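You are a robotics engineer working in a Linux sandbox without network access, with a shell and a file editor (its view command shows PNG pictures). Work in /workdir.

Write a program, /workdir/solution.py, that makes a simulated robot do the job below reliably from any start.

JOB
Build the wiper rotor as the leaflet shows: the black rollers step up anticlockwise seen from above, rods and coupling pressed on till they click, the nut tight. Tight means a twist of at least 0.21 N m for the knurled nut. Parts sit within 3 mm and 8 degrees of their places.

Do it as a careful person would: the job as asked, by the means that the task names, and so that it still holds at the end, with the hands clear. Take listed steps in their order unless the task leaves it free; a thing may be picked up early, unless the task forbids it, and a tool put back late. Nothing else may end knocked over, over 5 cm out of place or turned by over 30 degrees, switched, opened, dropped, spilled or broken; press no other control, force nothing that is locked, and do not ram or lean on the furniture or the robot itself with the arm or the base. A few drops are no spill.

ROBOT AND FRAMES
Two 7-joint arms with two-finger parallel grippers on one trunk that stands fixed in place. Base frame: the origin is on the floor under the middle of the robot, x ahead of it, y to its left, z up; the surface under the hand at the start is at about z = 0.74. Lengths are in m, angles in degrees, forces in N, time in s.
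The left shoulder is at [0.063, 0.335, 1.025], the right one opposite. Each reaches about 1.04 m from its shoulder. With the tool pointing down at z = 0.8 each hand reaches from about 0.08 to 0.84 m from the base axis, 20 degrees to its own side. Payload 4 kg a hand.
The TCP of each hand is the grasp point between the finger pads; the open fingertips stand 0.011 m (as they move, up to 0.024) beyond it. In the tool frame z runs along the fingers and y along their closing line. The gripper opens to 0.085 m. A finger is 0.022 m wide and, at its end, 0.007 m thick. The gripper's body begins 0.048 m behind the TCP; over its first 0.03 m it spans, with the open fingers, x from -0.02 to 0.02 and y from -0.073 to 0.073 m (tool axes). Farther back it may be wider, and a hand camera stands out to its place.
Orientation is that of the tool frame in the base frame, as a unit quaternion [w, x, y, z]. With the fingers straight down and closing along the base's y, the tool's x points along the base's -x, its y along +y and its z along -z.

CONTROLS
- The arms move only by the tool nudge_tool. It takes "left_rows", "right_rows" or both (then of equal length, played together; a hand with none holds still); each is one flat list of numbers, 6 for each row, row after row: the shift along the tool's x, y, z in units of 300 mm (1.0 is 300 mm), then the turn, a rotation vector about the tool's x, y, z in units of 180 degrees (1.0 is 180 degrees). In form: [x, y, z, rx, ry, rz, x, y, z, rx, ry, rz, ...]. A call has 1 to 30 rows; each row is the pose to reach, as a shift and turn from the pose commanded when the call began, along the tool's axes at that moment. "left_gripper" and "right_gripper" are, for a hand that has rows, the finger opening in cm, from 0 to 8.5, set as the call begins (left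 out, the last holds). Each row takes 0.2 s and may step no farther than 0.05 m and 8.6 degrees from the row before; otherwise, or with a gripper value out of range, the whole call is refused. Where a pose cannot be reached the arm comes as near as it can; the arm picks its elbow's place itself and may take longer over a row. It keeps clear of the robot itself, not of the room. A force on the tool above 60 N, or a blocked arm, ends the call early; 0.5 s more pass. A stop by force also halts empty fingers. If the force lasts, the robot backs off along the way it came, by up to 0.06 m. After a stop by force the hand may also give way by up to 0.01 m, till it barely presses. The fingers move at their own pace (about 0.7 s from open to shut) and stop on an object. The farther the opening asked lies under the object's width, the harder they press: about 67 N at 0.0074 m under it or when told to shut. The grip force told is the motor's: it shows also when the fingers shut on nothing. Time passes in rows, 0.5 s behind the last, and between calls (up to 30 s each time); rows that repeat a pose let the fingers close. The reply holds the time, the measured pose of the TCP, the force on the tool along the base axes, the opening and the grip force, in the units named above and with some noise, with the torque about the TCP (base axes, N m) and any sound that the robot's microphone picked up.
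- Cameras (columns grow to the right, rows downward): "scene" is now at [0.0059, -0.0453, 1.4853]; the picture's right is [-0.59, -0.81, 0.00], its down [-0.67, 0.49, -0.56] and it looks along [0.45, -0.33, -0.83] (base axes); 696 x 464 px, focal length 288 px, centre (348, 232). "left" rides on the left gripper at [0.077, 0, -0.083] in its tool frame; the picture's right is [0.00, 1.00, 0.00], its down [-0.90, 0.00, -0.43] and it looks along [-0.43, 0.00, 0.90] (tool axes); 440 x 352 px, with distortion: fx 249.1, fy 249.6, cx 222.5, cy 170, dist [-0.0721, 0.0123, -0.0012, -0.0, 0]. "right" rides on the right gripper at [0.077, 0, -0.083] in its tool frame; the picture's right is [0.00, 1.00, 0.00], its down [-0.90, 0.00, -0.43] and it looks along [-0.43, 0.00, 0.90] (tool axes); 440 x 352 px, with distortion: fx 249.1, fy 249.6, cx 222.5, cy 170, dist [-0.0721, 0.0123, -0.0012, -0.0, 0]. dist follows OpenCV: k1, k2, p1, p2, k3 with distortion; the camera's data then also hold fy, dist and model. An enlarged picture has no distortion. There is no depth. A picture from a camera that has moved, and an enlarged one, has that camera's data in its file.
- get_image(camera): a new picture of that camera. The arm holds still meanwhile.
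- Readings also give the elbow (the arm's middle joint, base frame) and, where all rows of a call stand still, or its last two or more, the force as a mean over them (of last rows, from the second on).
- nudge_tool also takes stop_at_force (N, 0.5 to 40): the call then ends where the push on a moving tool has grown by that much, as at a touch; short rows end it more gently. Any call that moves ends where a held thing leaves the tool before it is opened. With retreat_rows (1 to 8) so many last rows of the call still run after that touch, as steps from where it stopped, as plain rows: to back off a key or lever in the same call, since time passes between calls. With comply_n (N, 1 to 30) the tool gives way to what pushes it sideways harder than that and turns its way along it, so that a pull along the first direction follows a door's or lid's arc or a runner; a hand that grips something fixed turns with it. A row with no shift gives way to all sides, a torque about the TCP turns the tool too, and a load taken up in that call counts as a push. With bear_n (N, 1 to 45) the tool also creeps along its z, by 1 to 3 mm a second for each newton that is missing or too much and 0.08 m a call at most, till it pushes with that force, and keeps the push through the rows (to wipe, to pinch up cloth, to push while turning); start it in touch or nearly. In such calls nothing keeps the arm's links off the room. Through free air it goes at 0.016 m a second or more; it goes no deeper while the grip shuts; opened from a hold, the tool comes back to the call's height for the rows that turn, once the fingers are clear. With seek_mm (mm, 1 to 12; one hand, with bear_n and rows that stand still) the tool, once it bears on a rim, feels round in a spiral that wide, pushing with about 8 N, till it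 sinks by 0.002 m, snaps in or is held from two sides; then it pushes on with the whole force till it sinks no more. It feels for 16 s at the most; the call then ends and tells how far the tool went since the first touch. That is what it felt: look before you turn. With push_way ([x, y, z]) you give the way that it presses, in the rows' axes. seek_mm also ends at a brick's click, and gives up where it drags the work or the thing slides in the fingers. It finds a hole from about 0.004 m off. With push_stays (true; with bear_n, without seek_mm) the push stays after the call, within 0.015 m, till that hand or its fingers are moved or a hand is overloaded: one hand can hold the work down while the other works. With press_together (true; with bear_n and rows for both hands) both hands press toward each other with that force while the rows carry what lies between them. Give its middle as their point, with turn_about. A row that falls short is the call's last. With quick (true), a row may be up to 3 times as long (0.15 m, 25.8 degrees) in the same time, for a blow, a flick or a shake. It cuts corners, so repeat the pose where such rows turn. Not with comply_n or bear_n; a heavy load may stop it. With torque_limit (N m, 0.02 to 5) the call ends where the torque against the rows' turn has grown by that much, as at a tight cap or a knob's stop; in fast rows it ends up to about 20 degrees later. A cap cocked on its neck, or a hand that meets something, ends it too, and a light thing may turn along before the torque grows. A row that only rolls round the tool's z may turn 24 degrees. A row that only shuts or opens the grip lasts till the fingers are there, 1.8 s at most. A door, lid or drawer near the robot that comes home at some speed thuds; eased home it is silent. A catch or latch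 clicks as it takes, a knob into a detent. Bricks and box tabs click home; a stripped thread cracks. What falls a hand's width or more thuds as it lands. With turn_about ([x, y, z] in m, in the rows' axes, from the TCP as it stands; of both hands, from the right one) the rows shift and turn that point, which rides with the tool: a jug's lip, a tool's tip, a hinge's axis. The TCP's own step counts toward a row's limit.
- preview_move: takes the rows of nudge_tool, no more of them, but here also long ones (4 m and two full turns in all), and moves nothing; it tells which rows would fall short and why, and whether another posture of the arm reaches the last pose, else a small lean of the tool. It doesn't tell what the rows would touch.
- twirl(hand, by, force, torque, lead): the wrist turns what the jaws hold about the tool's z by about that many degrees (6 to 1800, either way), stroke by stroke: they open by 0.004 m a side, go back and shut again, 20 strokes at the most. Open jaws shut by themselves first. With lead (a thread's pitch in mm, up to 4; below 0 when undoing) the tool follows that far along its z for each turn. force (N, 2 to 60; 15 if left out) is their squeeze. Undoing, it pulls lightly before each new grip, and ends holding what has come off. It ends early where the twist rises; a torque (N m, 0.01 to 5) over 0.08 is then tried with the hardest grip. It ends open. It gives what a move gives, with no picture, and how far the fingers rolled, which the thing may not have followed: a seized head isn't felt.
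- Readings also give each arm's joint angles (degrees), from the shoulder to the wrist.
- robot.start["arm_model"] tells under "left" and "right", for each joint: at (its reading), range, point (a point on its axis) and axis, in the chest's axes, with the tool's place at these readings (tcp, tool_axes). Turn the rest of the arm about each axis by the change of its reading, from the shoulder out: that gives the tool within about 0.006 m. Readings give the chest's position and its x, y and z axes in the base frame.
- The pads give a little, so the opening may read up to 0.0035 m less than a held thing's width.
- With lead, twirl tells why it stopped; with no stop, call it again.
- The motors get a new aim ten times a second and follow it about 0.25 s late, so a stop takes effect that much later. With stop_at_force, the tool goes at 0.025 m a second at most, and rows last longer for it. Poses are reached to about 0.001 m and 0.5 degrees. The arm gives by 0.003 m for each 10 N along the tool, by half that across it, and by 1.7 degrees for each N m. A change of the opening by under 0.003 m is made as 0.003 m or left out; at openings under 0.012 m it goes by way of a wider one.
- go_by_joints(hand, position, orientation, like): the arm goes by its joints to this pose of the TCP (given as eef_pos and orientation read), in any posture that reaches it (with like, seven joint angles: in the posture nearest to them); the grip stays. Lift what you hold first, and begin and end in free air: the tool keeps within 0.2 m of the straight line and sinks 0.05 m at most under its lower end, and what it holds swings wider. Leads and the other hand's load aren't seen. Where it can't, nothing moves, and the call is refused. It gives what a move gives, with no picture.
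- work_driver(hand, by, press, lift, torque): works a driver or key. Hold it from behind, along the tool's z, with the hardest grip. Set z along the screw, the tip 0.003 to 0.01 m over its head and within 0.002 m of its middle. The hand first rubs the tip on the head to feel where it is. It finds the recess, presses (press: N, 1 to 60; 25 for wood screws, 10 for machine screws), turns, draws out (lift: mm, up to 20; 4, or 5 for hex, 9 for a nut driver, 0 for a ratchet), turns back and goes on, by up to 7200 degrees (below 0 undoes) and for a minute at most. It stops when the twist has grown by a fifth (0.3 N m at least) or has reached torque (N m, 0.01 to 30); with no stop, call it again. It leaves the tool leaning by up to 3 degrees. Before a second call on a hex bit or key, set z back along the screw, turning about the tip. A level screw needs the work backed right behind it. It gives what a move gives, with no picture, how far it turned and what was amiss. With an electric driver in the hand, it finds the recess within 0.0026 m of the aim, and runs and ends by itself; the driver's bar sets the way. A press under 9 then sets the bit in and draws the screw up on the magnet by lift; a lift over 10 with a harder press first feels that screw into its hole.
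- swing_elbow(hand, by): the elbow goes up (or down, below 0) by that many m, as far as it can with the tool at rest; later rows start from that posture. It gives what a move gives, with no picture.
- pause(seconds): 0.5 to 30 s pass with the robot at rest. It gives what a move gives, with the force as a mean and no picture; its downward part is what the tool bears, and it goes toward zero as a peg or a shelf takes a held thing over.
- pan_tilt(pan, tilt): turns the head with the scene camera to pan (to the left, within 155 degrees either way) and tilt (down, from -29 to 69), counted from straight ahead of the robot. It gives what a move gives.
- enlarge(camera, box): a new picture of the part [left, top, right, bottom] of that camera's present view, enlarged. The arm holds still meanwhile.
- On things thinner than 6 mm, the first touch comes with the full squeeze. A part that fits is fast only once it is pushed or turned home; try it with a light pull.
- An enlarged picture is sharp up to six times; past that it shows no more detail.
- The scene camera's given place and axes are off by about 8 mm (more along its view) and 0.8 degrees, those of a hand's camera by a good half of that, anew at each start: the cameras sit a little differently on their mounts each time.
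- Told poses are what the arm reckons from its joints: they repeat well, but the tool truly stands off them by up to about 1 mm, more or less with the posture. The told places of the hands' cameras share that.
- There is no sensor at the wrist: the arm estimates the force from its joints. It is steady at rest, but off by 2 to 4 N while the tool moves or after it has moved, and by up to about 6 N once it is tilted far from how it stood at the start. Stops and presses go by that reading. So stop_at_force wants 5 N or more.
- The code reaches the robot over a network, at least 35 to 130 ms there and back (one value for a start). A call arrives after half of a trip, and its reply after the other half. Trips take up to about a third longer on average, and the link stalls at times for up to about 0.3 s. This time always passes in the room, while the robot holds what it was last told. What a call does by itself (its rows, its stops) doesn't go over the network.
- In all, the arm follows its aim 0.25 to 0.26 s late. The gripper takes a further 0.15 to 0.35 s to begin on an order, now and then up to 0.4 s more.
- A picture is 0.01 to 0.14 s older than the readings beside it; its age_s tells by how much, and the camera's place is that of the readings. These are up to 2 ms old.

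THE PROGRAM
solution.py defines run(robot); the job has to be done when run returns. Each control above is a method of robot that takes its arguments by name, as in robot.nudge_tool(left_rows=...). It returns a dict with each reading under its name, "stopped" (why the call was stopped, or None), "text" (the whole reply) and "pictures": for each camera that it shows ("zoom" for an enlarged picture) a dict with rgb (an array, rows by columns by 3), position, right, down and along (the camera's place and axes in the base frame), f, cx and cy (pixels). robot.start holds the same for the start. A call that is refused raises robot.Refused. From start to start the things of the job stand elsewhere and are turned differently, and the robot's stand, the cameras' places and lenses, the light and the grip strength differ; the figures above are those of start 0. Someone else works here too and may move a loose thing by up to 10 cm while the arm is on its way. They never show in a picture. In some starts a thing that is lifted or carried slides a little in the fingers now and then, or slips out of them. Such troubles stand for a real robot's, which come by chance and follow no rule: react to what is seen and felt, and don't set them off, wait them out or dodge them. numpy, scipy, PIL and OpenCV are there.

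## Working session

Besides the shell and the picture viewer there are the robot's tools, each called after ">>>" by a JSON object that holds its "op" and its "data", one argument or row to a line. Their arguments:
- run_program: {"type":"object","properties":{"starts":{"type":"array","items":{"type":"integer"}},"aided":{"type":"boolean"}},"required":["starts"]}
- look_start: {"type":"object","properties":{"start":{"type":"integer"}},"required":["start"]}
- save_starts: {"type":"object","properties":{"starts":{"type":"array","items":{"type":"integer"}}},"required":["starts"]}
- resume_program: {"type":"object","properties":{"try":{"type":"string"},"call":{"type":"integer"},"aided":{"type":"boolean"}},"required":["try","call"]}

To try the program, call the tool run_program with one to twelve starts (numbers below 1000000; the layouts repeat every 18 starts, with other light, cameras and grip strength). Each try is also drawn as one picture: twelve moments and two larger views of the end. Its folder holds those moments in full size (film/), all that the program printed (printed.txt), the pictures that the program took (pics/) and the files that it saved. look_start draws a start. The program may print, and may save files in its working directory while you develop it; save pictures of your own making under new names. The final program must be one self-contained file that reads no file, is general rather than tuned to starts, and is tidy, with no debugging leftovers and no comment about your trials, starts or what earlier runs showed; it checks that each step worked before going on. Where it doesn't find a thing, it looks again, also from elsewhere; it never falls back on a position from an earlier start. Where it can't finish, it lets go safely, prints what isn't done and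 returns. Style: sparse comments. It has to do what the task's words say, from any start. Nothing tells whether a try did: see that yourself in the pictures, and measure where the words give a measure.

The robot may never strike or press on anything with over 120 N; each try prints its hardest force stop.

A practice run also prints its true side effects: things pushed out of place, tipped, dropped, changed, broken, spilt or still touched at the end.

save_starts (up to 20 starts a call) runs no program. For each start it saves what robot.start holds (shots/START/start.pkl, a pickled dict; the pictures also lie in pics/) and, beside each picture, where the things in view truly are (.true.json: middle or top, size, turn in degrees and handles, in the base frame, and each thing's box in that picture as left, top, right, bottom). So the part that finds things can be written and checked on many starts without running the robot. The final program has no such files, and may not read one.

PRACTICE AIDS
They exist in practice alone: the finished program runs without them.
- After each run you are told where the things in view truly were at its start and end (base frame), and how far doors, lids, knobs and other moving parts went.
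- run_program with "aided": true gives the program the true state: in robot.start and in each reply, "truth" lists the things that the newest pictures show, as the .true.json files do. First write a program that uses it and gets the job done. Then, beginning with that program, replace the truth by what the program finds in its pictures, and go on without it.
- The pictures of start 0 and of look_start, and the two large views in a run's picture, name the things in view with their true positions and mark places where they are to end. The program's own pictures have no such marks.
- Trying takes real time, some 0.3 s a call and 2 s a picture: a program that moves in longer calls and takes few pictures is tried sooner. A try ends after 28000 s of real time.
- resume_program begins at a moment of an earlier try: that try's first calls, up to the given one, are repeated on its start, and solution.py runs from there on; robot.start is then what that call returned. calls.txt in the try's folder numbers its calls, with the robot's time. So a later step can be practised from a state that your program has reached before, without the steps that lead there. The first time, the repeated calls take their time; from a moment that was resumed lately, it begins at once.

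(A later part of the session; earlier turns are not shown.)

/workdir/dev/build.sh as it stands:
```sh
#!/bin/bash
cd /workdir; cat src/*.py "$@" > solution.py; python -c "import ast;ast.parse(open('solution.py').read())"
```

```bash
cd /workdir; cat dev/debug.py; cat dev/full.py; cat dev/mm.sh; cat dev/brief.sh; df -h /workdir | tail -1; du -sh runs mock
```

```text
import pickle,time,sys,traceback
np.set_printoptions(precision=1,suppress=True,linewidth=200)
LOGF=open('log.txt','w'); NPIC=[0]; VIEWS=[]; JOINTS=[]
def log(*a): LOGF.write(' '.join(map(str,a))+'\n');LOGF.flush()
def vdict(v): return dict(rgb=v.rgb,position=v.told.p/1000,right=v.told.R[:,0],down=v.told.R[:,1],along=v.told.R[:,2],f=v.f,cx=v.centre[0]+.5,cy=v.centre[1]+.5)
def overlay(v,items,name,text=''):
    im=np.ascontiguousarray(v.rgb[...,::-1])
    for shape,pose,scr in items:
        X,_=v.outline(shape,pose,scr)
        for u in v.pixel(pose(X)): cv2.circle(im,tuple(np.round(u*16).astype(int)),8,(0,0,255),-1,cv2.LINE_AA,4)
    cv2.putText(im,f'{NPIC[0]} {name} {text}',(4,14),0,.45,(0,255,255),1,cv2.LINE_AA)
    cv2.imwrite(f'o{NPIC[0]:03d}.jpg',im,[1,92]);NPIC[0]+=1
_fit=fit
def fit(views,shape,pose,spread,**k):
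    out=_fit(views,shape,pose,spread,**k)
    who=sys._getframe(1).f_code.co_name
    if who not in('best_yaw','sight_rack','<listcomp>','calibrate','settle','settle_askew') and 'trim' not in k:
        v=views[0];sup=v.support(shape,out,k.get('screens',()));d=(k.get('prior') or pose).inverse()*out
        log(f'  [{NPIC[0]}] fit {who}',out.p,'y %.1f'%out.yaw,'d',d.p,turn_of(d.R),'sup %.2f'%sup,*(['%.2f'%v.support(Shape([r],cores=shape.walls+shape.cores),out) for r in shape.rims[:4]] if who=='see_held' else []))
        overlay(v,[(shape,out,k.get('screens',()))],who,'%.2f'%sup)
    return out
_read=Hand.read; NCALL=[0]
def _r(self,reply):
    s=_read(self,reply)
    snd=[l for l in reply['text'].split('\n') if 'sound' in l.lower() or l.startswith('heard')]
    log(f"{sys._getframe(1).f_code.co_name}<{sys._getframe(2).f_code.co_name}<{sys._getframe(3).f_code.co_name} t={reply['clock']:.1f}",self.tool.p,'F',self.force,'w %.1f g %.0f'%(self.opening,reply[self.side+'_grasp_force']),(s or '')[15:75],*snd,*([self.joints.round().astype(int)] if sys._getframe(1).f_code.co_name=='jump' else []))
    if self.side=='right': JOINTS.append(np.r_[self.tool.p,self.tool.R.ravel(),self.joints,1000*vec(*reply['right_elbow'])])
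    return s
Hand.read=_r
_snap=Hand.snap
def _s(self,box):
    v=_snap(self,box);VIEWS.append((NPIC[0],vdict(v),self.trim,self.opening));return v
Hand.snap=_s
def dump(): np.save('joints.npy',np.array(JOINTS));pickle.dump(VIEWS,open('views.pkl','wb'))
STATES=[]
def _pp(p): return None if p is None else (p.p.tolist(),p.R.tolist())
def _state(j): return dict(rotor=_pp(j.rotor),rack=_pp(j.rack),leaflet=_pp(j.leaflet),parts=[(p.kind.label,_pp(p.pose),float(p.merit)) for p in j.parts],done=j.done,slot=None if j.slot is None else j.slot.tolist(),upset=j.upset,wound=j.wound,trim=j.hand.trim.tolist(),bias=j.hand.bias.tolist(),mount=j.hand.mount.p.tolist(),clock=j.hand.reply['clock'],calls=NCALL[0])
_ins2=Job.insist
def _i2(self,name,*a):
    STATES.append((name,_state(self)));pickle.dump(STATES,open('states.pkl','wb'));return _ins2(self,name,*a)
Job.insist=_i2
_cd=Job.choose_drag
def _d(self,part):
    r=_cd(self,part);log('  drag',r and (r[0].p,r[1].p,r[0].R[:,2]*100,r[0].R[:,1]*100));return r
Job.choose_drag=_d
_cs=Job.choose_shift
def _sh(self,part):
    r=_cs(self,part);log('  shift',part.kind.label,r and (r[0].p,r[0].R[:,2]*100,r[0].R[:,1]*100,r[1]));return r
Job.choose_shift=_sh
_id=identify
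def identify(views,part,screens):
    r=_id(views,part,screens)
    if r:
        log('  identified %.2f'%r.merit,'askew',r.askew)
        for v in views: overlay(v,[(r.kind.body,r.pose,screens)],'identify','%.2f'%r.merit)
    return r
_fm=Hand.find_mount
def _m(self,views):
    _fm(self,views);log('  mount',self.mount.p-MOUNT.p,'bias',self.bias,'n',len(views))
Hand.find_mount=_m
_print=print
def print(*a): _print(*a);log('PRINT',*a)
_insist=Job.insist
def _i(self,name,*a):
    log('==',name,'cpu %.0f'%time.process_time());return _insist(self,name,*a)
Job.insist=_i
_cg=Job.choose_grasp
def _c(self,part,seat,*a):
    r=_cg(self,part,seat,*a);log('  grasp',part.pose.p,np.array(r));return r
Job.choose_grasp=_c
_lu=Job.line_up
def _l(self,seat):
    r=_lu(self,seat);log('  lined',np.array(r),'foot',self.rotor.local(self.hand.tool(self.held.pose.p))-seat.foot,'grip',self.held.pose.p);return r
Job.line_up=_l
_gap=Job.gap
def _g(self,seat):
    r=_gap(self,seat);log('  gap %.1f'%r);return r
Job.gap=_g
_rf=Job.rotor_spin
def _f(self):
    r=_rf(self);log('  spin %.1f'%r,'wound %.0f'%self.wound,'tq %.2f'%self.hand.torque[2],'F',self.hand.force,'rotor',self.rotor.p,'yaw %.1f'%self.rotor.yaw,'z %.1f'%self.hand.tool.p[2]);return r
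Job.rotor_spin=_f
_sk=Job.plan_strokes
def _k(self,seat):
    r=_sk(self,seat);log('  stroke',r);return r
Job.plan_strokes=_k
_ts=Job.take_stock
def _s2(self,views):
    r=_ts(self,views);log('  stock',r,'trim',self.hand.trim,' '.join('%s(%d,%d,%.1f)'%(p.kind.label[:5],*p.pose.p[:2],p.merit) for p in self.parts));return r
Job.take_stock=_s2
_ex=Job.examine
def _e(self,part):
    n=len(VIEWS);r=_ex(self,part);log('  examine',part.kind.label,part.rest,part.middle,'%.2f'%part.merit,'views',n,len(VIEWS),'->',r and (r.rest,r.middle,round(bearing(r.pose.R[:,2])),round(r.pose.lean)));return r
Job.examine=_e
_ct=Job.choose_turn
def _t(self,part,seat):
    r=_ct(self,part,seat);log('  turn %.1f'%r[0],r[1] and (r[1].p,r[1].R[:,2]*100));return r
Job.choose_turn=_t
_cl=Job.choose_landing
def _la(self,rest):
    r=_cl(self,rest);log('  landing',rest,r and (r.p,r.R[:,2]*100));return r
Job.choose_landing=_la
_lr=Job.look_round
def _lo(self):
    _lr(self);log('  round',' '.join('%s%d(%d,%d,%.1f)'%(p.kind.label[:5],p.rest,*p.middle[:2],p.merit) for p in self.parts))
Job.look_round=_lo
_run=run
def run(robot):
    try: _run(robot)
    except Exception: print(traceback.format_exc()[-600:])
    dump()
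#!/bin/bash
# mm.sh "start [faults]" ... : runs the mock two at a time
export OMP_NUM_THREADS=1 OPENBLAS_NUM_THREADS=1; cd /workdir
printf '%s\n' "$@" | xargs -P2 -I{} bash -c 'python dev/mock.py {} 2>&1 | cut -c1-170 | uniq -c | tail -${N:-12}'
#!/bin/bash
grep -E "^(==|PRINT|  (examine|identified|turn|shift|drag|landing|lined|\[[0-9]+\] fit (pinpoint|see_held|sighted))|play<(go|grip)<(pick|drag))|snap" /workdir/runs/$1/log.txt | sed 's/array//g; s/  */ /g' | cut -c1-${2:-150}
/dev/vda        252G  4.2G   77G   6% /
2.4G	runs
226M	mock
```

```bash
cd /workdir; dev/build.sh dev/debug.py dev/full.py; time dev/mm.sh 13 '4 drop13'; grep -h mount mock/13/log.txt mock/4*/log.txt
```

```text
      1 The nut took a twist of about 0.27 N m.
      1 The rotor is built.
      1 MOCK end 13 on 19 / 19 t 827 jumps 90 calls 488 pics 156 real 213
      1 MOCK slip white roller [678. -78. 753.]
      1 white roller in layer 3 of rod A: the move was cut short
      1 The nut took a twist of about 0.46 N m.
      1 The rotor is built.
      1 MOCK end 4 on 19 / 19 t 966 jumps 115 calls 532 pics 182 real 370
find_mount<_m<calibrate t=44.5 [ 526.2 -165.5  966.3] F [0. 0. 0.] w 85.0 g 50 
  mount [-0.  0. -0.] bias [ 0. -0. -0.] n 5
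find_mount<_m<calibrate t=43.4 [ 559.2 -229.9  966.3] F [0. 0. 0.] w 85.0 g 50 
  mount [ 0.  0. -0.] bias [ 0. -0. -0.] n 5
real	6m11.118s
user	7m57.465s
sys	0m3.813s
```

>>> {"op": "run_program", "data": {
  "starts": [159,122,154,153,160,161,162,163]
}}

```text
start 159: the program ran to its end; ended at 979 s after 582 calls; force stops 0; side effects: none; picture: runs/046_start159/film.png
truly, at the start (base frame, m): rotor shaft middle [0.338, -0.35, 0.836], turned -37.0 degrees; thrust ring middle [0.354, 0.018, 0.744], turned 77.0 degrees; short roller middle [0.433, 0.031, 0.75], turned 134.0 degrees; long roller middle [0.536, 0.102, 0.758], turned 9.0 degrees; long roller middle [0.57, -0.069, 0.758], turned 77.0 degrees; thrust ring middle [0.486, 0.01, 0.744], turned -112.0 degrees; long roller middle [0.685, -0.041, 0.758], turned -61.0 degrees; short roller middle [0.308, -0.036, 0.75], turned 175.0 degrees; long roller middle [0.272, 0.064, 0.758], turned 90.0 degrees; thrust ring middle [0.613, -0.121, 0.744], turned -68.0 degrees; long roller middle [0.668, -0.09, 0.758], turned -102.0 degrees; long roller middle [0.6, -0.257, 0.758], turned -62.0 degrees; short roller middle [0.538, -0.26, 0.75], turned -135.0 degrees; top spider middle [0.421, -0.141, 0.75], turned -165.0 degrees; distributor dish middle [0.603, -0.346, 0.747], turned -84.0 degrees; guide rod middle [0.675, -0.235, 0.807], turned -90.0 degrees
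truly, at the end (base frame, m): rotor shaft middle [0.339, -0.352, 0.836], turned -37.0 degrees; short roller middle [0.382, -0.358, 0.851], turned 82.0 degrees; long roller middle [0.312, -0.387, 0.843], turned 16.0 degrees; long roller middle [0.382, -0.357, 0.787], turned 85.0 degrees; thrust ring middle [0.382, -0.357, 0.765], turned -176.0 degrees; long roller middle [0.322, -0.312, 0.843], turned -58.0 degrees; short roller middle [0.311, -0.387, 0.815], turned -150.0 degrees; long roller middle [0.321, -0.311, 0.807], turned 107.0 degrees; thrust ring middle [0.322, -0.312, 0.765], turned 49.0 degrees; long roller middle [0.383, -0.358, 0.823], turned -145.0 degrees; long roller middle [0.312, -0.386, 0.787], turned -12.0 degrees; short roller middle [0.322, -0.312, 0.779], turned -42.0 degrees; top spider middle [0.334, -0.342, 0.873], turned -158.0 degrees; distributor dish middle [0.338, -0.352, 0.89], turned -123.0 degrees; guide rod middle [0.382, -0.358, 0.812], turned -107.0 degrees; guide rod middle [0.312, -0.387, 0.812], turned 178.0 degrees
The nut took a twist of about 0.27 N m.
The rotor is built.

start 122: the program ran to its end; ended at 1005 s after 597 calls; force stops 0; side effects: none; picture: runs/046_start122/film.png
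truly, at the start (base frame, m): rotor shaft middle [0.4, -0.057, 0.836], turned -97.0 degrees; thrust ring middle [0.537, -0.124, 0.744], turned -69.0 degrees; short roller middle [0.595, 0.106, 0.75], turned -156.0 degrees; long roller middle [0.292, 0.059, 0.758], turned 20.0 degrees; long roller middle [0.448, -0.244, 0.758], turned -3.0 degrees; thrust ring middle [0.508, 0.02, 0.744], turned -145.0 degrees; long roller middle [0.287, -0.001, 0.758], turned -50.0 degrees; short roller middle [0.348, 0.144, 0.75], turned -3.0 degrees; long roller middle [0.378, 0.063, 0.758], turned -137.0 degrees; thrust ring middle [0.495, 0.128, 0.744], turned 139.0 degrees; long roller middle [0.278, -0.06, 0.758], turned -147.0 degrees; long roller middle [0.547, -0.067, 0.758], turned 146.0 degrees; short roller middle [0.622, -0.098, 0.75], turned -122.0 degrees; top spider middle [0.271, -0.299, 0.75], turned -163.0 degrees; distributor dish middle [0.478, -0.355, 0.747], turned -124.0 degrees; guide rod middle [0.625, -0.185, 0.807], turned -90.0 degrees
truly, at the end (base frame, m): rotor shaft middle [0.401, -0.055, 0.836], turned -108.0 degrees; thrust ring middle [0.359, -0.041, 0.765], turned -111.0 degrees; short roller middle [0.41, -0.098, 0.851], turned -125.0 degrees; long roller middle [0.434, -0.025, 0.843], turned -29.0 degrees; long roller middle [0.36, -0.042, 0.843], turned -2.0 degrees; thrust ring middle [0.434, -0.027, 0.765], turned 167.0 degrees; long roller middle [0.433, -0.025, 0.807], turned -16.0 degrees; short roller middle [0.434, -0.027, 0.779], turned 34.0 degrees; long roller middle [0.411, -0.098, 0.787], turned -118.0 degrees; thrust ring middle [0.41, -0.098, 0.765], turned 166.0 degrees; long roller middle [0.359, -0.041, 0.787], turned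 170.0 degrees; long roller middle [0.411, -0.098, 0.823], turned -167.0 degrees; short roller middle [0.36, -0.042, 0.815], turned -160.0 degrees; top spider middle [0.391, -0.052, 0.873], turned -109.0 degrees; distributor dish middle [0.401, -0.055, 0.89], turned -74.0 degrees; guide rod middle [0.434, -0.026, 0.812], turned -59.0 degrees
The nut took a twist of about 0.30 N m.
The rotor is built.

start 154: the program ran to its end; ended at 1685 s after 735 calls; force stops 0; side effects: none; picture: runs/046_start154/film.png
truly, at the start (base frame, m): rotor shaft middle [0.571, -0.098, 0.836], turned -81.0 degrees; thrust ring middle [0.724, -0.054, 0.744], turned 150.0 degrees; short roller middle [0.317, 0.127, 0.75], turned -96.0 degrees; long roller middle [0.595, 0.175, 0.758], turned 33.0 degrees; long roller middle [0.363, -0.175, 0.758], turned -11.0 degrees; thrust ring middle [0.61, 0.117, 0.744], turned 33.0 degrees; long roller middle [0.548, 0.064, 0.758], turned 147.0 degrees; short roller middle [0.337, 0.044, 0.75], turned -66.0 degrees; long roller middle [0.386, -0.055, 0.758], turned -131.0 degrees; thrust ring middle [0.519, 0.112, 0.744], turned 20.0 degrees; long roller middle [0.357, -0.227, 0.758], turned 34.0 degrees; long roller middle [0.487, -0.204, 0.758], turned -147.0 degrees; short roller middle [0.495, 0.044, 0.75], turned 92.0 degrees; top spider middle [0.496, -0.306, 0.75], turned -107.0 degrees; distributor dish middle [0.655, -0.319, 0.747], turned -99.0 degrees; guide rod middle [0.725, -0.185, 0.807], turned -90.0 degrees
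truly, at the end (base frame, m): rotor shaft middle [0.572, -0.098, 0.836], turned -81.0 degrees; thrust ring middle [0.587, -0.057, 0.765], turned 66.0 degrees; short roller middle [0.6, -0.133, 0.851], turned 143.0 degrees; long roller middle [0.529, -0.105, 0.843], turned 17.0 degrees; long roller middle [0.6, -0.132, 0.823], turned 77.0 degrees; thrust ring middle [0.599, -0.133, 0.765], turned 127.0 degrees; long roller middle [0.599, -0.132, 0.787], turned -146.0 degrees; short roller middle [0.529, -0.105, 0.815], turned -81.0 degrees; long roller middle [0.588, -0.056, 0.807], turned 61.0 degrees; thrust ring middle [0.528, -0.105, 0.765], turned -30.0 degrees; long roller middle [0.587, -0.057, 0.843], turned 39.0 degrees; long roller middle [0.529, -0.105, 0.787], turned -138.0 degrees; short roller middle [0.587, -0.057, 0.779], turned -179.0 degrees; top spider middle [0.577, -0.348, 0.75], turned -112.0 degrees; distributor dish middle [0.655, -0.319, 0.747], turned -99.0 degrees; guide rod middle [0.588, -0.057, 0.812], turned -36.0 degrees
black roller in layer 2 of rod B: the move was cut short
white roller in layer 2 of rod C: the white roller is not where it was
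top spider: the move was cut short
top spider: the top spider is not where it was
top spider: the top spider is not where it was
top spider: the top spider is not where it was
top spider: the top spider is not where it was
top spider: the top spider is not where it was
top spider: the top spider is not where it was
top spider: the top spider is not where it was
top spider: the top spider is not where it was
top spider: the top spider is not where it was
Stopped: top spider keeps failing. Not done: top spider, distributor dish, knurled nut, coupling

start 153: the program ran to its end; ended at 1229 s after 703 calls; force stops 0; side effects: none; picture: runs/046_start153/film.png
truly, at the start (base frame, m): rotor shaft middle [0.606, -0.13, 0.836], turned 164.0 degrees; thrust ring middle [0.477, -0.037, 0.744], turned 111.0 degrees; short roller middle [0.414, -0.277, 0.75], turned -168.0 degrees; long roller middle [0.513, 0.023, 0.758], turned -36.0 degrees; long roller middle [0.352, -0.095, 0.758], turned -115.0 degrees; thrust ring middle [0.631, -0.31, 0.744], turned 45.0 degrees; long roller middle [0.305, -0.174, 0.758], turned -172.0 degrees; short roller middle [0.607, 0.0, 0.75], turned 50.0 degrees; long roller middle [0.477, -0.157, 0.758], turned -152.0 degrees; thrust ring middle [0.429, -0.123, 0.744], turned -146.0 degrees; long roller middle [0.311, 0.049, 0.758], turned 27.0 degrees; long roller middle [0.578, 0.076, 0.758], turned 56.0 degrees; short roller middle [0.408, 0.014, 0.75], turned 63.0 degrees; top spider middle [0.315, -0.305, 0.75], turned 112.0 degrees; distributor dish middle [0.452, -0.466, 0.747], turned 32.0 degrees; guide rod middle [0.675, -0.285, 0.807], turned -90.0 degrees
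truly, at the end (base frame, m): rotor shaft middle [0.607, -0.129, 0.836], turned 161.0 degrees; thrust ring middle [0.621, -0.087, 0.765], turned 29.0 degrees; short roller middle [0.565, -0.137, 0.815], turned -152.0 degrees; long roller middle [0.636, -0.162, 0.787], turned 39.0 degrees; long roller middle [0.636, -0.162, 0.823], turned -44.0 degrees; long roller middle [0.622, -0.087, 0.843], turned -174.0 degrees; short roller middle [0.62, -0.087, 0.779], turned 16.0 degrees; long roller middle [0.564, -0.138, 0.787], turned -172.0 degrees; thrust ring middle [0.564, -0.137, 0.765], turned -158.0 degrees; long roller middle [0.565, -0.137, 0.843], turned -17.0 degrees; long roller middle [0.622, -0.088, 0.807], turned -55.0 degrees; short roller middle [0.637, -0.163, 0.851], turned -34.0 degrees; top spider middle [0.611, -0.119, 0.873], turned 161.0 degrees; distributor dish middle [0.607, -0.129, 0.89], turned 90.0 degrees; guide rod middle [0.621, -0.088, 0.812], turned -29.0 degrees; guide rod middle [0.564, -0.138, 0.812], turned -44.0 degrees
thrust ring on rod A: the thrust ring has left the fingers
knurled nut: the move was cut short
The nut took a twist of about 0.26 N m.
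The rotor is built.

start 160: the program ran to its end; ended at 5395 s after 1310 calls; force stops 0; side effects: none; picture: runs/046_start160/film.png
truly, at the start (base frame, m): rotor shaft middle [0.594, -0.101, 0.836], turned 83.0 degrees; thrust ring middle [0.446, 0.067, 0.744], turned 78.0 degrees; short roller middle [0.469, -0.121, 0.75], turned -53.0 degrees; long roller middle [0.398, -0.127, 0.758], turned 155.0 degrees; long roller middle [0.62, -0.232, 0.758], turned -175.0 degrees; thrust ring middle [0.695, -0.161, 0.744], turned 151.0 degrees; long roller middle [0.59, 0.018, 0.758], turned -67.0 degrees; short roller middle [0.457, -0.054, 0.75], turned -39.0 degrees; long roller middle [0.469, -0.211, 0.758], turned -173.0 degrees; thrust ring middle [0.724, 0.051, 0.744], turned 175.0 degrees; long roller middle [0.646, 0.051, 0.758], turned -9.0 degrees; long roller middle [0.745, -0.037, 0.758], turned 13.0 degrees; short roller middle [0.475, -0.307, 0.75], turned -29.0 degrees; top spider middle [0.746, -0.402, 0.75], turned -107.0 degrees; distributor dish middle [0.537, -0.276, 0.747], turned 86.0 degrees; guide rod middle [0.775, -0.185, 0.807], turned -90.0 degrees
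truly, at the end (base frame, m): rotor shaft middle [0.595, -0.1, 0.836], turned 83.0 degrees; thrust ring middle [0.638, -0.106, 0.765], turned -71.0 degrees; short roller middle [0.184, 0.022, 0.056], turned -107.0 degrees; long roller middle [0.578, -0.059, 0.843], turned -152.0 degrees; thrust ring middle [0.577, -0.06, 0.765], turned 100.0 degrees; long roller middle [0.568, -0.136, 0.787], turned -22.0 degrees; short roller middle [0.577, -0.061, 0.779], turned -100.0 degrees; long roller middle [0.569, -0.135, 0.843], turned 70.0 degrees; thrust ring middle [0.568, -0.135, 0.765], turned -160.0 degrees; long roller middle [0.578, -0.06, 0.807], turned -63.0 degrees; long roller middle [0.639, -0.105, 0.823], turned 125.0 degrees; short roller middle [0.569, -0.135, 0.815], turned 33.0 degrees; top spider middle [0.747, -0.402, 0.75], turned -111.0 degrees; distributor dish middle [0.537, -0.276, 0.747], turned 86.0 degrees; guide rod middle [0.577, -0.06, 0.812], turned -117.0 degrees; guide rod middle [0.568, -0.136, 0.812], turned -96.0 degrees
thrust ring on rod C: the move was cut short
black roller in layer 1 of rod A: the move was cut short
white roller in layer 3 of rod A: the move was cut short
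black roller in layer 3 of rod C: the top spider has left the fingers
black roller in layer 3 of rod C: no black roller is to be had
black roller in layer 3 of rod C: no black roller is to be had
black roller in layer 3 of rod C: no black roller is to be had
black roller in layer 3 of rod C: no black roller is to be had
black roller in layer 3 of rod C: no black roller is to be had
black roller in layer 3 of rod C: no black roller is to be had
black roller in layer 3 of rod C: no black roller is to be had
black roller in layer 3 of rod C: no black roller is to be had
black roller in layer 3 of rod C: no black roller is to be had
Stopped: black roller in layer 3 of rod C keeps failing. Not done: black roller in layer 3 of rod C, top spider, distributor dish, knurled nut, coupling

start 161: the program ran to its end; ended at 1193 s after 629 calls; force stops 0; side effects: none; picture: runs/046_start161/film.png
truly, at the start (base frame, m): rotor shaft middle [0.532, -0.142, 0.836], turned -88.0 degrees; thrust ring middle [0.386, -0.091, 0.744], turned -63.0 degrees; short roller middle [0.369, 0.008, 0.75], turned -77.0 degrees; long roller middle [0.431, 0.0, 0.758], turned 32.0 degrees; long roller middle [0.371, 0.069, 0.758], turned -96.0 degrees; thrust ring middle [0.612, -0.01, 0.744], turned -98.0 degrees; long roller middle [0.43, 0.111, 0.758], turned -50.0 degrees; short roller middle [0.671, -0.266, 0.75], turned 131.0 degrees; long roller middle [0.569, -0.026, 0.758], turned -92.0 degrees; thrust ring middle [0.525, -0.047, 0.744], turned 167.0 degrees; long roller middle [0.42, -0.146, 0.758], turned 144.0 degrees; long roller middle [0.581, 0.035, 0.758], turned -145.0 degrees; short roller middle [0.49, -0.309, 0.75], turned -75.0 degrees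; top spider middle [0.362, -0.254, 0.75], turned -147.0 degrees; distributor dish middle [0.379, -0.396, 0.747], turned -3.0 degrees; guide rod middle [0.725, -0.235, 0.807], turned -90.0 degrees
truly, at the end (base frame, m): rotor shaft middle [0.507, -0.126, 0.836], turned -89.0 degrees; thrust ring middle [0.463, -0.127, 0.765], turned -87.0 degrees; short roller middle [0.531, -0.164, 0.851], turned 168.0 degrees; long roller middle [0.53, -0.164, 0.787], turned 67.0 degrees; long roller middle [0.529, -0.087, 0.843], turned -127.0 degrees; thrust ring middle [0.529, -0.164, 0.765], turned 0.0 degrees; long roller middle [0.53, -0.164, 0.823], turned 0.0 degrees; short roller middle [0.464, -0.127, 0.815], turned 143.0 degrees; long roller middle [0.464, -0.126, 0.843], turned -76.0 degrees; thrust ring middle [0.529, -0.089, 0.765], turned 133.0 degrees; long roller middle [0.463, -0.127, 0.787], turned 122.0 degrees; long roller middle [0.529, -0.089, 0.807], turned 99.0 degrees; short roller middle [0.528, -0.088, 0.779], turned 20.0 degrees; top spider middle [0.39, -0.176, 0.75], turned 165.0 degrees; distributor dish middle [0.379, -0.396, 0.747], turned -3.0 degrees; guide rod middle [0.529, -0.088, 0.812], turned -43.0 degrees
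thrust ring on rod B: the move was cut short
white roller in layer 1 of rod C: the move was cut short
white roller in layer 2 of rod C: the white roller is not where it was
top spider: the top spider did not go on
top spider: the top spider did not go on
top spider: the top spider did not go on
top spider: the rotor is not where it was
top spider: the top spider did not go on
top spider: the rotor is not where it was
top spider: the top spider did not go on
top spider: the top spider did not go on
top spider: the top spider cannot be made out in the fingers
top spider: the top spider did not go on
Stopped: top spider keeps failing. Not done: top spider, distributor dish, knurled nut, coupling

start 162: the program ran to its end; ended at 1308 s after 726 calls; force stops 0; side effects: none; picture: runs/046_start162/film.png
truly, at the start (base frame, m): rotor shaft middle [0.406, -0.404, 0.836], turned -105.0 degrees; thrust ring middle [0.559, -0.084, 0.744], turned -110.0 degrees; short roller middle [0.312, -0.084, 0.75], turned -69.0 degrees; long roller middle [0.327, -0.025, 0.758], turned -45.0 degrees; long roller middle [0.488, 0.114, 0.758], turned 20.0 degrees; thrust ring middle [0.317, 0.078, 0.744], turned -102.0 degrees; long roller middle [0.384, -0.099, 0.758], turned -113.0 degrees; short roller middle [0.502, -0.061, 0.75], turned -170.0 degrees; long roller middle [0.539, -0.007, 0.758], turned -177.0 degrees; thrust ring middle [0.318, 0.026, 0.744], turned 33.0 degrees; long roller middle [0.441, 0.015, 0.758], turned -103.0 degrees; long roller middle [0.432, -0.072, 0.758], turned 176.0 degrees; short roller middle [0.569, -0.167, 0.75], turned -55.0 degrees; top spider middle [0.453, -0.207, 0.75], turned -14.0 degrees; distributor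 dish middle [0.226, -0.484, 0.747], turned -95.0 degrees; guide rod middle [0.625, -0.235, 0.807], turned -90.0 degrees
truly, at the end (base frame, m): rotor shaft middle [0.408, -0.405, 0.836], turned -106.0 degrees; thrust ring middle [0.441, -0.374, 0.765], turned 135.0 degrees; short roller middle [0.419, -0.447, 0.851], turned -39.0 degrees; long roller middle [0.441, -0.374, 0.807], turned 168.0 degrees; long roller middle [0.367, -0.392, 0.843], turned -41.0 degrees; thrust ring middle [0.418, -0.448, 0.765], turned -81.0 degrees; long roller middle [0.365, -0.391, 0.787], turned -160.0 degrees; short roller middle [0.367, -0.392, 0.815], turned 171.0 degrees; long roller middle [0.419, -0.447, 0.823], turned -123.0 degrees; thrust ring middle [0.367, -0.392, 0.765], turned -22.0 degrees; long roller middle [0.441, -0.374, 0.843], turned -134.0 degrees; long roller middle [0.418, -0.448, 0.787], turned -143.0 degrees; short roller middle [0.441, -0.374, 0.779], turned -96.0 degrees; top spider middle [0.398, -0.401, 0.873], turned -107.0 degrees; distributor dish middle [0.409, -0.404, 0.89], turned -128.0 degrees; guide rod middle [0.419, -0.447, 0.812], turned -142.0 degrees
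thrust ring on rod C: the move was cut short
white roller in layer 2 of rod A: the move was cut short
black roller in layer 2 of rod B: the black roller is not where it was
The nut took a twist of about 0.27 N m.
The rotor is built.

start 163: the program ran to its end; ended at 1081 s after 605 calls; force stops 0; side effects: none; picture: runs/046_start163/film.png
truly, at the start (base frame, m): rotor shaft middle [0.733, -0.137, 0.836], turned -170.0 degrees; thrust ring middle [0.374, 0.112, 0.744], turned 93.0 degrees; short roller middle [0.473, -0.126, 0.75], turned -119.0 degrees; long roller middle [0.523, -0.034, 0.758], turned 122.0 degrees; long roller middle [0.524, 0.023, 0.758], turned 89.0 degrees; thrust ring middle [0.555, -0.175, 0.744], turned 100.0 degrees; long roller middle [0.613, -0.064, 0.758], turned 15.0 degrees; short roller middle [0.613, -0.148, 0.75], turned 84.0 degrees; long roller middle [0.465, -0.075, 0.758], turned 61.0 degrees; thrust ring middle [0.355, -0.019, 0.744], turned 115.0 degrees; long roller middle [0.406, -0.13, 0.758], turned -52.0 degrees; long roller middle [0.524, -0.112, 0.758], turned -5.0 degrees; short roller middle [0.655, 0.073, 0.75], turned 24.0 degrees; top spider middle [0.48, -0.328, 0.75], turned -98.0 degrees; distributor dish middle [0.43, -0.475, 0.747], turned 82.0 degrees; guide rod middle [0.775, -0.235, 0.807], turned -90.0 degrees
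truly, at the end (base frame, m): rotor shaft middle [0.733, -0.136, 0.836], turned -170.0 degrees; thrust ring middle [0.774, -0.151, 0.765], turned -36.0 degrees; short roller middle [0.775, -0.152, 0.851], turned 173.0 degrees; long roller middle [0.774, -0.151, 0.823], turned 32.0 degrees; long roller middle [0.725, -0.093, 0.843], turned -21.0 degrees; thrust ring middle [0.726, -0.093, 0.765], turned -155.0 degrees; long roller middle [0.699, -0.164, 0.787], turned 38.0 degrees; short roller middle [0.725, -0.092, 0.779], turned 134.0 degrees; long roller middle [0.7, -0.164, 0.843], turned 77.0 degrees; thrust ring middle [0.7, -0.165, 0.765], turned 128.0 degrees; long roller middle [0.775, -0.151, 0.787], turned 78.0 degrees; long roller middle [0.725, -0.092, 0.807], turned 95.0 degrees; short roller middle [0.7, -0.164, 0.815], turned 37.0 degrees; top spider middle [0.725, -0.143, 0.873], turned -50.0 degrees; distributor dish middle [0.733, -0.136, 0.89], turned -74.0 degrees; guide rod middle [0.726, -0.093, 0.812], turned -125.0 degrees
The nut took a twist of about 0.29 N m.
The rotor is built.
```

```bash
cd /workdir; cp -r src src_046; grep -H "  mount" runs/046_*/log.txt; dev/brief.sh 046_start161 170 | sed -n '/== top spider/,$p' | head -80
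```

```text
runs/046_start122/log.txt:  mount [-1.5  0.1  3.8] bias [-0.   0.9 -0. ] n 5
runs/046_start153/log.txt:  mount [0.1 0.2 0. ] bias [-0.5  1.1 -0.1] n 5
runs/046_start154/log.txt:  mount [2.2 0.1 1.1] bias [-1.1 -0.   0.2] n 5
runs/046_start159/log.txt:  mount [-2.7  0.1  5.7] bias [-1.  -0.  -0.1] n 5
runs/046_start160/log.txt:  mount [ 0.1  0.  -0.1] bias [-0.8  0.9  0.1] n 5
runs/046_start161/log.txt:  mount [ 0.1 -0.  -0.1] bias [ 0.2  1.1 -0.1] n 5
runs/046_start162/log.txt:  mount [ 0.3 -0.1  0.1] bias [-0.2 -0.9  0.1] n 5
runs/046_start163/log.txt:  mount [ 0.1  0.1 -0.3] bias [ 0.4 -1.  -0.2] n 5
== top spider cpu 370
 [86] fit pinpoint [ 370.3 -261.8 740.2] y 4.3 d [-0.2 0.4 0.2] [0. 0. 0.1] sup 0.95
play<go<pick t=958.9 [ 370.2 -262. 787.7] F [0.9 2.3 0.4] w 44.0 g 0 
play<go<pick t=960.1 [ 370.1 -262.2 773. ] F [1. 2.3 0.7] w 44.0 g 0 
play<grip<pick t=961.7 [ 370.2 -262.1 773.3] F [0.4 2.6 1.3] w 30.0 g 77 
 [88] fit see_held [ 534.2 -143. 955. ] y -56.9 d [ 0.4 -0.6 -0.3] [ 0.1 0.6 -0.3] sup 0.95 0.95 1.00 0.98 1.00
 lined [240. 0.] foot [-0.2 0.1 72.3] grip [ 7. 0.7 32.7]
PRINT top spider: the top spider did not go on
 [91] fit see_held [ 535.6 -261.6 955.6] y -53.0 d [0.1 0.2 0.5] [0. 0.5 2.8] sup 0.48 0.94 1.00 0.41 0.29
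 [92] fit see_held [ 536. -261.5 955.9] y -53.3 d [0.2 0.5 0.3] [0.3 0.5 2.6] sup 0.46 0.94 1.00 0.41 0.25
 [93] fit see_held [ 532.4 -261.1 953.5] y -54.9 d [0.5 0.8 0.5] [-0.6 2.4 1. ] sup 0.43 0.82 1.00 0.41 0.21
 [94] fit see_held [ 539.3 -262.2 958.1] y -53.9 d [-0.3 -0.5 -0.2] [-0.4 -0.6 2. ] sup 0.42 0.86 0.86 0.32 0.29
 lined [240. 0.] foot [-0.8 0.6 72.8] grip [ 7.1 0.6 32.2]
PRINT top spider: the top spider did not go on
 [97] fit see_held [ 536.5 -253.4 955.6] y -50.1 d [-0. 0.2 0.5] [-0.8 1.1 0.3] sup 0.47 0.92 1.00 0.30 0.33
 [98] fit see_held [ 535.8 -253.6 955.2] y -50.0 d [-0. -0.1 0.2] [-0.3 0.1 0.5] sup 0.44 0.88 1.00 0.27 0.33
 [99] fit see_held [ 533.1 -253.9 953.6] y -50.2 d [1.1 1.2 1.9] [-0.7 0.2 0.3] sup 0.49 0.90 1.00 0.41 0.38
 [100] fit see_held [ 538.7 -253.4 957.2] y -50.1 d [-0.7 -0.8 -0.5] [1.1 0.5 0.4] sup 0.43 0.80 0.86 0.39 0.38
 lined [240. 0.] foot [-0.7 0.1 72.1] grip [ 7.1 0.5 31.6]
PRINT top spider: the top spider did not go on
PRINT top spider: the rotor is not where it was
 [105] fit see_held [ 512.7 -239.7 953.4] y -56.2 d [-0.3 -0.7 0. ] [-1.1 0.1 0.5] sup 0.44 0.90 1.00 0.14 0.46
 [106] fit see_held [ 512.7 -239.7 953.4] y -56.2 d [-0.3 -0.7 0. ] [-1.1 0.1 0.5] sup 0.44 0.90 1.00 0.14 0.46
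 [107] fit see_held [ 509.4 -239.4 951.2] y -56.9 d [0.6 0.7 1.4] [-0.3 -0.2 -0.1] sup 0.43 0.92 1.00 0.11 0.42
 [108] fit see_held [ 517.1 -239.8 956.4] y -56.2 d [-0.2 -0.1 -0.3] [1.4 0.3 0.5] sup 0.44 0.86 0.76 0.41 0.33
 [109] fit see_held [529.9 -0.3 954.3] y -56.4 d [-0.2 -0.3 0.2] [-0.8 0.3 0.3] sup 0.45 0.94 1.00 0.25 0.38
 [110] fit see_held [529.4 -0.4 954.1] y -56.3 d [-0.1 -0.4 -0.5] [-0.3 -0.7 0.5] sup 0.44 0.94 1.00 0.20 0.42
 [111] fit see_held [527. -0.4 952.4] y -56.3 d [1.2 1.1 1.9] [-0.4 -1. 0.6] sup 0.47 0.94 1.00 0.07 0.42
 [112] fit see_held [533.9 -0.4 957.1] y -56.5 d [-0.3 -0.2 -0.3] [1.2 0.7 0.2] sup 0.39 0.84 0.72 0.20 0.29
 lined [240. 0.] foot [-0.3 -0.1 72.8] grip [ 6.7 0.5 31.5]
PRINT top spider: the top spider did not go on
PRINT top spider: the rotor is not where it was
 [117] fit see_held [ 503.9 -249. 953.8] y -57.8 d [-0. -0.3 -0.1] [-0.7 0. 0.3] sup 0.45 0.94 1.00 0.20 0.42
 [118] fit see_held [ 503.9 -249. 953.8] y -57.8 d [-0. -0.3 -0.1] [-0.7 0. 0.3] sup 0.45 0.94 1.00 0.20 0.42
 [119] fit see_held [ 501. -248.8 951.9] y -58.0 d [1.2 1.2 1.5] [ 0.1 -0.7 0.1] sup 0.46 0.92 1.00 0.11 0.38
 [120] fit see_held [ 507.6 -249.1 956.2] y -57.6 d [-0.8 -0.8 -1.1] [0.6 0.3 0.5] sup 0.46 0.94 0.93 0.36 0.29
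 lined [240. 0.] foot [-0.4 0. 72.9] grip [ 6.4 0.7 31.6]
PRINT top spider: the top spider did not go on
 [123] fit see_held [ 503.5 -250.4 958.7] y -56.1 d [ 0.4 -1.1 -0.9] [ 0.6 -2.3 1.8] sup 0.31 0.20 0.14 0.11 0.21
 [124] fit see_held [ 502.3 -249.5 952.8] y -57.5 d [-0.7 -1.1 -0.8] [-0.7 -0. 0.4] sup 0.46 0.87 1.00 0.20 0.33
 [125] fit see_held [ 501.1 -249.2 951.8] y -57.9 d [1.1 1.4 1.9] [ 0.1 -0. -0. ] sup 0.45 0.87 1.00 0.11 0.29
 [126] fit see_held [ 507.8 -249.8 956.7] y -58.1 d [-0.6 -0.7 -0.8] [ 0.3 0.2 -0.2] sup 0.41 0.86 0.90 0.16 0.29
 lined [240. 0.] foot [-0.5 -0.5 73.6] grip [ 5.6 0.8 38.6]
PRINT top spider: the top spider did not go on
 [129] fit see_held [ 495.1 -244. 958.6] y -58.4 d [-0.2 -0.2 0.1] [-0.9 0.7 0.1] sup 0.45 0.85 1.00 0.25 0.29
 [130] fit see_held [ 495. -244.1 958.7] y -58.3 d [0.2 0.3 0.2] [ 0. -0.1 0.2] sup 0.45 0.87 1.00 0.23 0.25
 [131] fit see_held [ 491.2 -243.3 955.5] y -58.4 d [0.9 0.7 1.7] [-0.4 0.6 0.1] sup 0.33 0.58 1.00 0.16 0.29
 [132] fit see_held [ 499.1 -244.4 961.8] y -58.8 d [-0.7 -0.7 -0.8] [ 0.3 0.4 -0.4] sup 0.41 0.86 1.00 0.14 0.33
 [133] fit see_held [522.9 -5.3 959.2] y -58.3 d [-0. -0. 0.3] [-0.9 0.5 0.1] sup 0.44 0.96 1.00 0.23 0.25
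 [134] fit see_held [522.9 -5.3 959.2] y -58.3 d [-0. -0. 0.3] [-0.9 0.5 0.1] sup 0.44 0.96 1.00 0.23 0.25
 [135] fit see_held [519.7 -5.1 956.6] y -57.9 d [1.4 1.4 2.4] [-0.4 -0.5 0.5] sup 0.39 0.65 1.00 0.14 0.25
 [136] fit see_held [526.9 -5.5 962.1] y -58.5 d [-1.2 -0.9 -1. ] [-0.1 1. -0.1] sup 0.45 0.90 1.00 0.16 0.33
PRINT top spider: the top spider cannot be made out in the fingers
 [138] fit see_held [ 494.8 -243.7 959.9] y -58.2 d [-0.2 -0.3 0.1] [-1.1 0.7 0.2] sup 0.46 0.87 1.00 0.23 0.29
 [139] fit see_held [ 494.7 -243.8 959.9] y -58.1 d [0.2 0.2 0.2] [-0.3 -0.1 0.4] sup 0.44 0.86 1.00 0.23 0.29
 [140] fit see_held [ 490.9 -242.9 956.7] y -58.6 d [0.8 0.7 1.6] [-0.3 0.8 -0. ] sup 0.35 0.58 1.00 0.18 0.29
 [141] fit see_held [ 499. -244.1 963.1] y -59.0 d [-0.6 -0.5 -0.7] [ 0.5 0.3 -0.5] sup 0.43 0.86 1.00 0.18 0.29
 lined [240. 0.] foot [-0.2 0.2 73. ] grip [ 5.3 0.8 38.6]
PRINT top spider: the top spider did not go on
PRINT Stopped: top spider keeps failing. Not done: top spider, distributor dish, knurled nut, coupling
 landing 0 (([ 385. , -184.5, 779.4]), ([ -8.7, 0. , -99.6]))
```

```bash
cd /workdir; dev/brief.sh 046_start154 170 | sed -n '/== top spider/,$p' | head -60
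```

```text
== top spider cpu 288
 [80] fit pinpoint [ 506.2 -308.3 740.3] y 43.4 d [0.2 0.1 0.3] [ 0. 0. -0.2] sup 0.93
play<go<pick t=797.6 [ 506. -307.7 786.6] F [0.4 0.3 1.1] w 44.2 g 0 
play<go<pick t=798.9 [ 505.8 -308.8 772.3] F [ 0.6 -1.2 0.6] w 44.2 g 0 
play<grip<pick t=800.5 [ 506.3 -308.7 772.4] F [ 0.6 -0.9 0.4] w 30.1 g 56 
PRINT top spider: the move was cut short
 [81] fit pinpoint [ 566.2 -342. 740.1] y 98.3 d [ 0.1 -0. 0.1] [ 0. 0. -0.] sup 0.40
PRINT top spider: the top spider is not where it was
 [82] fit pinpoint [ 565.9 -344.2 740.3] y 98.6 d [-0.2 -0.2 0.3] [-0. 0. 0.5] sup 0.41
PRINT top spider: the top spider is not where it was
 [83] fit pinpoint [ 566.3 -342. 740.1] y 98.5 d [-0. 0.1 0.1] [0. 0. 0.2] sup 0.43
PRINT top spider: the top spider is not where it was
 [84] fit pinpoint [ 566.2 -342.3 740.1] y 98.7 d [-0.3 0.1 0.1] [ 0. -0. 0.3] sup 0.44
PRINT top spider: the top spider is not where it was
 [85] fit pinpoint [ 565.6 -344. 740.2] y 99.1 d [-0.2 -0. 0.2] [-0. 0. 0.7] sup 0.43
PRINT top spider: the top spider is not where it was
 [86] fit pinpoint [ 565.9 -344. 740.2] y 98.8 d [-0.3 0.2 0.2] [-0. -0. 0.5] sup 0.41
PRINT top spider: the top spider is not where it was
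 [87] fit pinpoint [ 565.9 -344. 740.1] y 99.1 d [-0. 0.2 0.1] [-0. 0. 0.8] sup 0.44
PRINT top spider: the top spider is not where it was
 [88] fit pinpoint [ 565.6 -343.6 740.3] y 98.5 d [-0. 0.1 0.3] [-0. 0. 0.5] sup 0.42
PRINT top spider: the top spider is not where it was
 [89] fit pinpoint [ 565.8 -344.2 740. ] y 99.0 d [-0.1 0.1 0. ] [-0. -0. 0.7] sup 0.40
PRINT top spider: the top spider is not where it was
PRINT Stopped: top spider keeps failing. Not done: top spider, distributor dish, knurled nut, coupling
```

```bash
cd /workdir; cat dev/mont.py; python dev/mont.py /tmp/m1.png 3 runs/046_start161/o086.jpg runs/046_start161/o087.jpg runs/046_start161/o088.jpg runs/046_start161/o089.jpg runs/046_start161/o090.jpg runs/046_start161/o091.jpg runs/046_start154/o080.jpg runs/046_start154/o081.jpg runs/046_start154/o082.jpg; sed -n '/== top spider/,/did not go on/p' runs/046_start161/log.txt | cut -c1-170; ls runs/046_start161 | head -5; ls runs/046_start161/film
```

```text
import sys,cv2,numpy as np
def mont(ims,cols,out,scale=1):
    ims=[cv2.imread(i) if isinstance(i,str) else i for i in ims]
    h=max(i.shape[0] for i in ims);w=max(i.shape[1] for i in ims)
    rows=(len(ims)+cols-1)//cols
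    m=np.zeros((rows*h,cols*w,3),np.uint8)
    for k,i in enumerate(ims): m[k//cols*h:k//cols*h+i.shape[0],k%cols*w:k%cols*w+i.shape[1]]=i
    if scale!=1:m=cv2.resize(m,None,fx=scale,fy=scale,interpolation=cv2.INTER_AREA)
    cv2.imwrite(out,m)
if __name__=='__main__':
    mont(sys.argv[3:],int(sys.argv[2]),sys.argv[1])
== top spider cpu 370
  grasp [ 371.9 -262.2  740. ] [np.float64(1.7283874019934964) <<run_path>.Pose object at 0x7f7e994ef6b0>]
play<go<travel t=949.5 [ 559.  -178.9  920.2] F [1.6 2.6 0.1] w 44.0 g 0 
jump<travel<pick t=953.1 [ 479.5 -214.6  927.5] F [ 1.6  2.4 -0.9] w 44.0 g 0  [ 14  27   0  95  -2  63 -23]
jump<travel<pick t=956.6 [ 372.  -262.1  813.7] F [0.8 4.6 0.3] w 44.0 g 0  [ 18  30  -1 120  13  40  30]
play<go<travel t=957.5 [ 372.  -262.3  807.5] F [0.7 4.5 0.5] w 44.0 g 0 
  [86] fit pinpoint [ 370.3 -261.8  740.2] y 4.3 d [-0.2  0.4  0.2] [0.  0.  0.1] sup 0.95
play<go<pick t=958.9 [ 370.2 -262.   787.7] F [0.9 2.3 0.4] w 44.0 g 0 
play<go<pick t=960.1 [ 370.1 -262.2  773. ] F [1.  2.3 0.7] w 44.0 g 0 
play<grip<pick t=961.7 [ 370.2 -262.1  773.3] F [0.4 2.6 1.3] w 30.0 g 77 
play<go<lift t=962.9 [ 370.  -261.6  797.9] F [-0.1  2.4 -3.2] w 30.0 g 77 
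play<go<travel t=964.1 [ 370.5 -261.4  842.3] F [ 0.5  2.3 -2.3] w 30.0 g 77 
jump<travel<carry t=966.9 [ 369.9 -261.2  842.9] F [ 1.3  2.5 -0.8] w 30.0 g 77  [ 10  27   0 116  -3  48  -8]
play<go<travel t=968.9 [ 370.5 -261.7  987.7] F [0.6 2.8 0.1] w 30.0 g 77 
jump<travel<carry t=971.5 [ 533.8 -140.8  996.3] F [ 0.9  2.8 -2.3] w 30.0 g 76  [ 18  38  -1  62  -4  91 -20]
play<go<travel t=972.5 [ 534.4 -142.4  988.2] F [ 0.7  2.9 -1.4] w 30.0 g 77 
  [87] fit measure_rotor [ 535.4 -140.7  741.5] y 64.0 d [ 0.1 -0.3  1. ] [ 0.  -0.   0.7] sup 0.74
  [88] fit see_held [ 534.2 -143.   955. ] y -56.9 d [ 0.4 -0.6 -0.3] [ 0.1  0.6 -0.3] sup 0.95 0.95 1.00 0.98 1.00
play<line_up<_l t=974.3 [ 535.2 -140.   970.3] F [ 1.5  3.6 -1.6] w 29.7 g 77 
  lined [240.   0.] foot [-0.2  0.1 72.3] grip [ 7.   0.7 32.7]
  gap 72.3
play<go<insert t=977.7 [ 534.3 -140.9  912.8] F [-0.7  2.4  0.5] w 29.1 g 77 3 (right hand): the force on the tool changed by as much as 
  gap 14.8
play<go<insert t=978.8 [ 534.4 -140.9  912.8] F [-1.   2.2  1.5] w 29.1 g 76 2 (right hand): the force on the tool changed by as much as 
  gap 14.8
play<bear<insert t=992.9 [ 525.  -132.6  912.3] F [-1.8 -3.4  8.1] w 28.8 g 77 
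  gap 14.3
play<bear<unload t=994.7 [ 525.1 -132.5  912.4] F [ 0.  -2.   0.1] w 28.8 g 76 
  gap 14.4
play<go<lift t=996.5 [ 524.6 -129.   999.7] F [ 1.6  2.4 -2.1] w 28.8 g 77 
PRINT top spider: the top spider did not go on
calls.txt
film
film.png
joints.npy
log.txt
00_0s.png
01_48s.png
02_92s.png
03_133s.png
04_188s.png
05_288s.png
06_398s.png
07_569s.png
08_785s.png
09_918s.png
10_1073s.png
11_1193s.png
```

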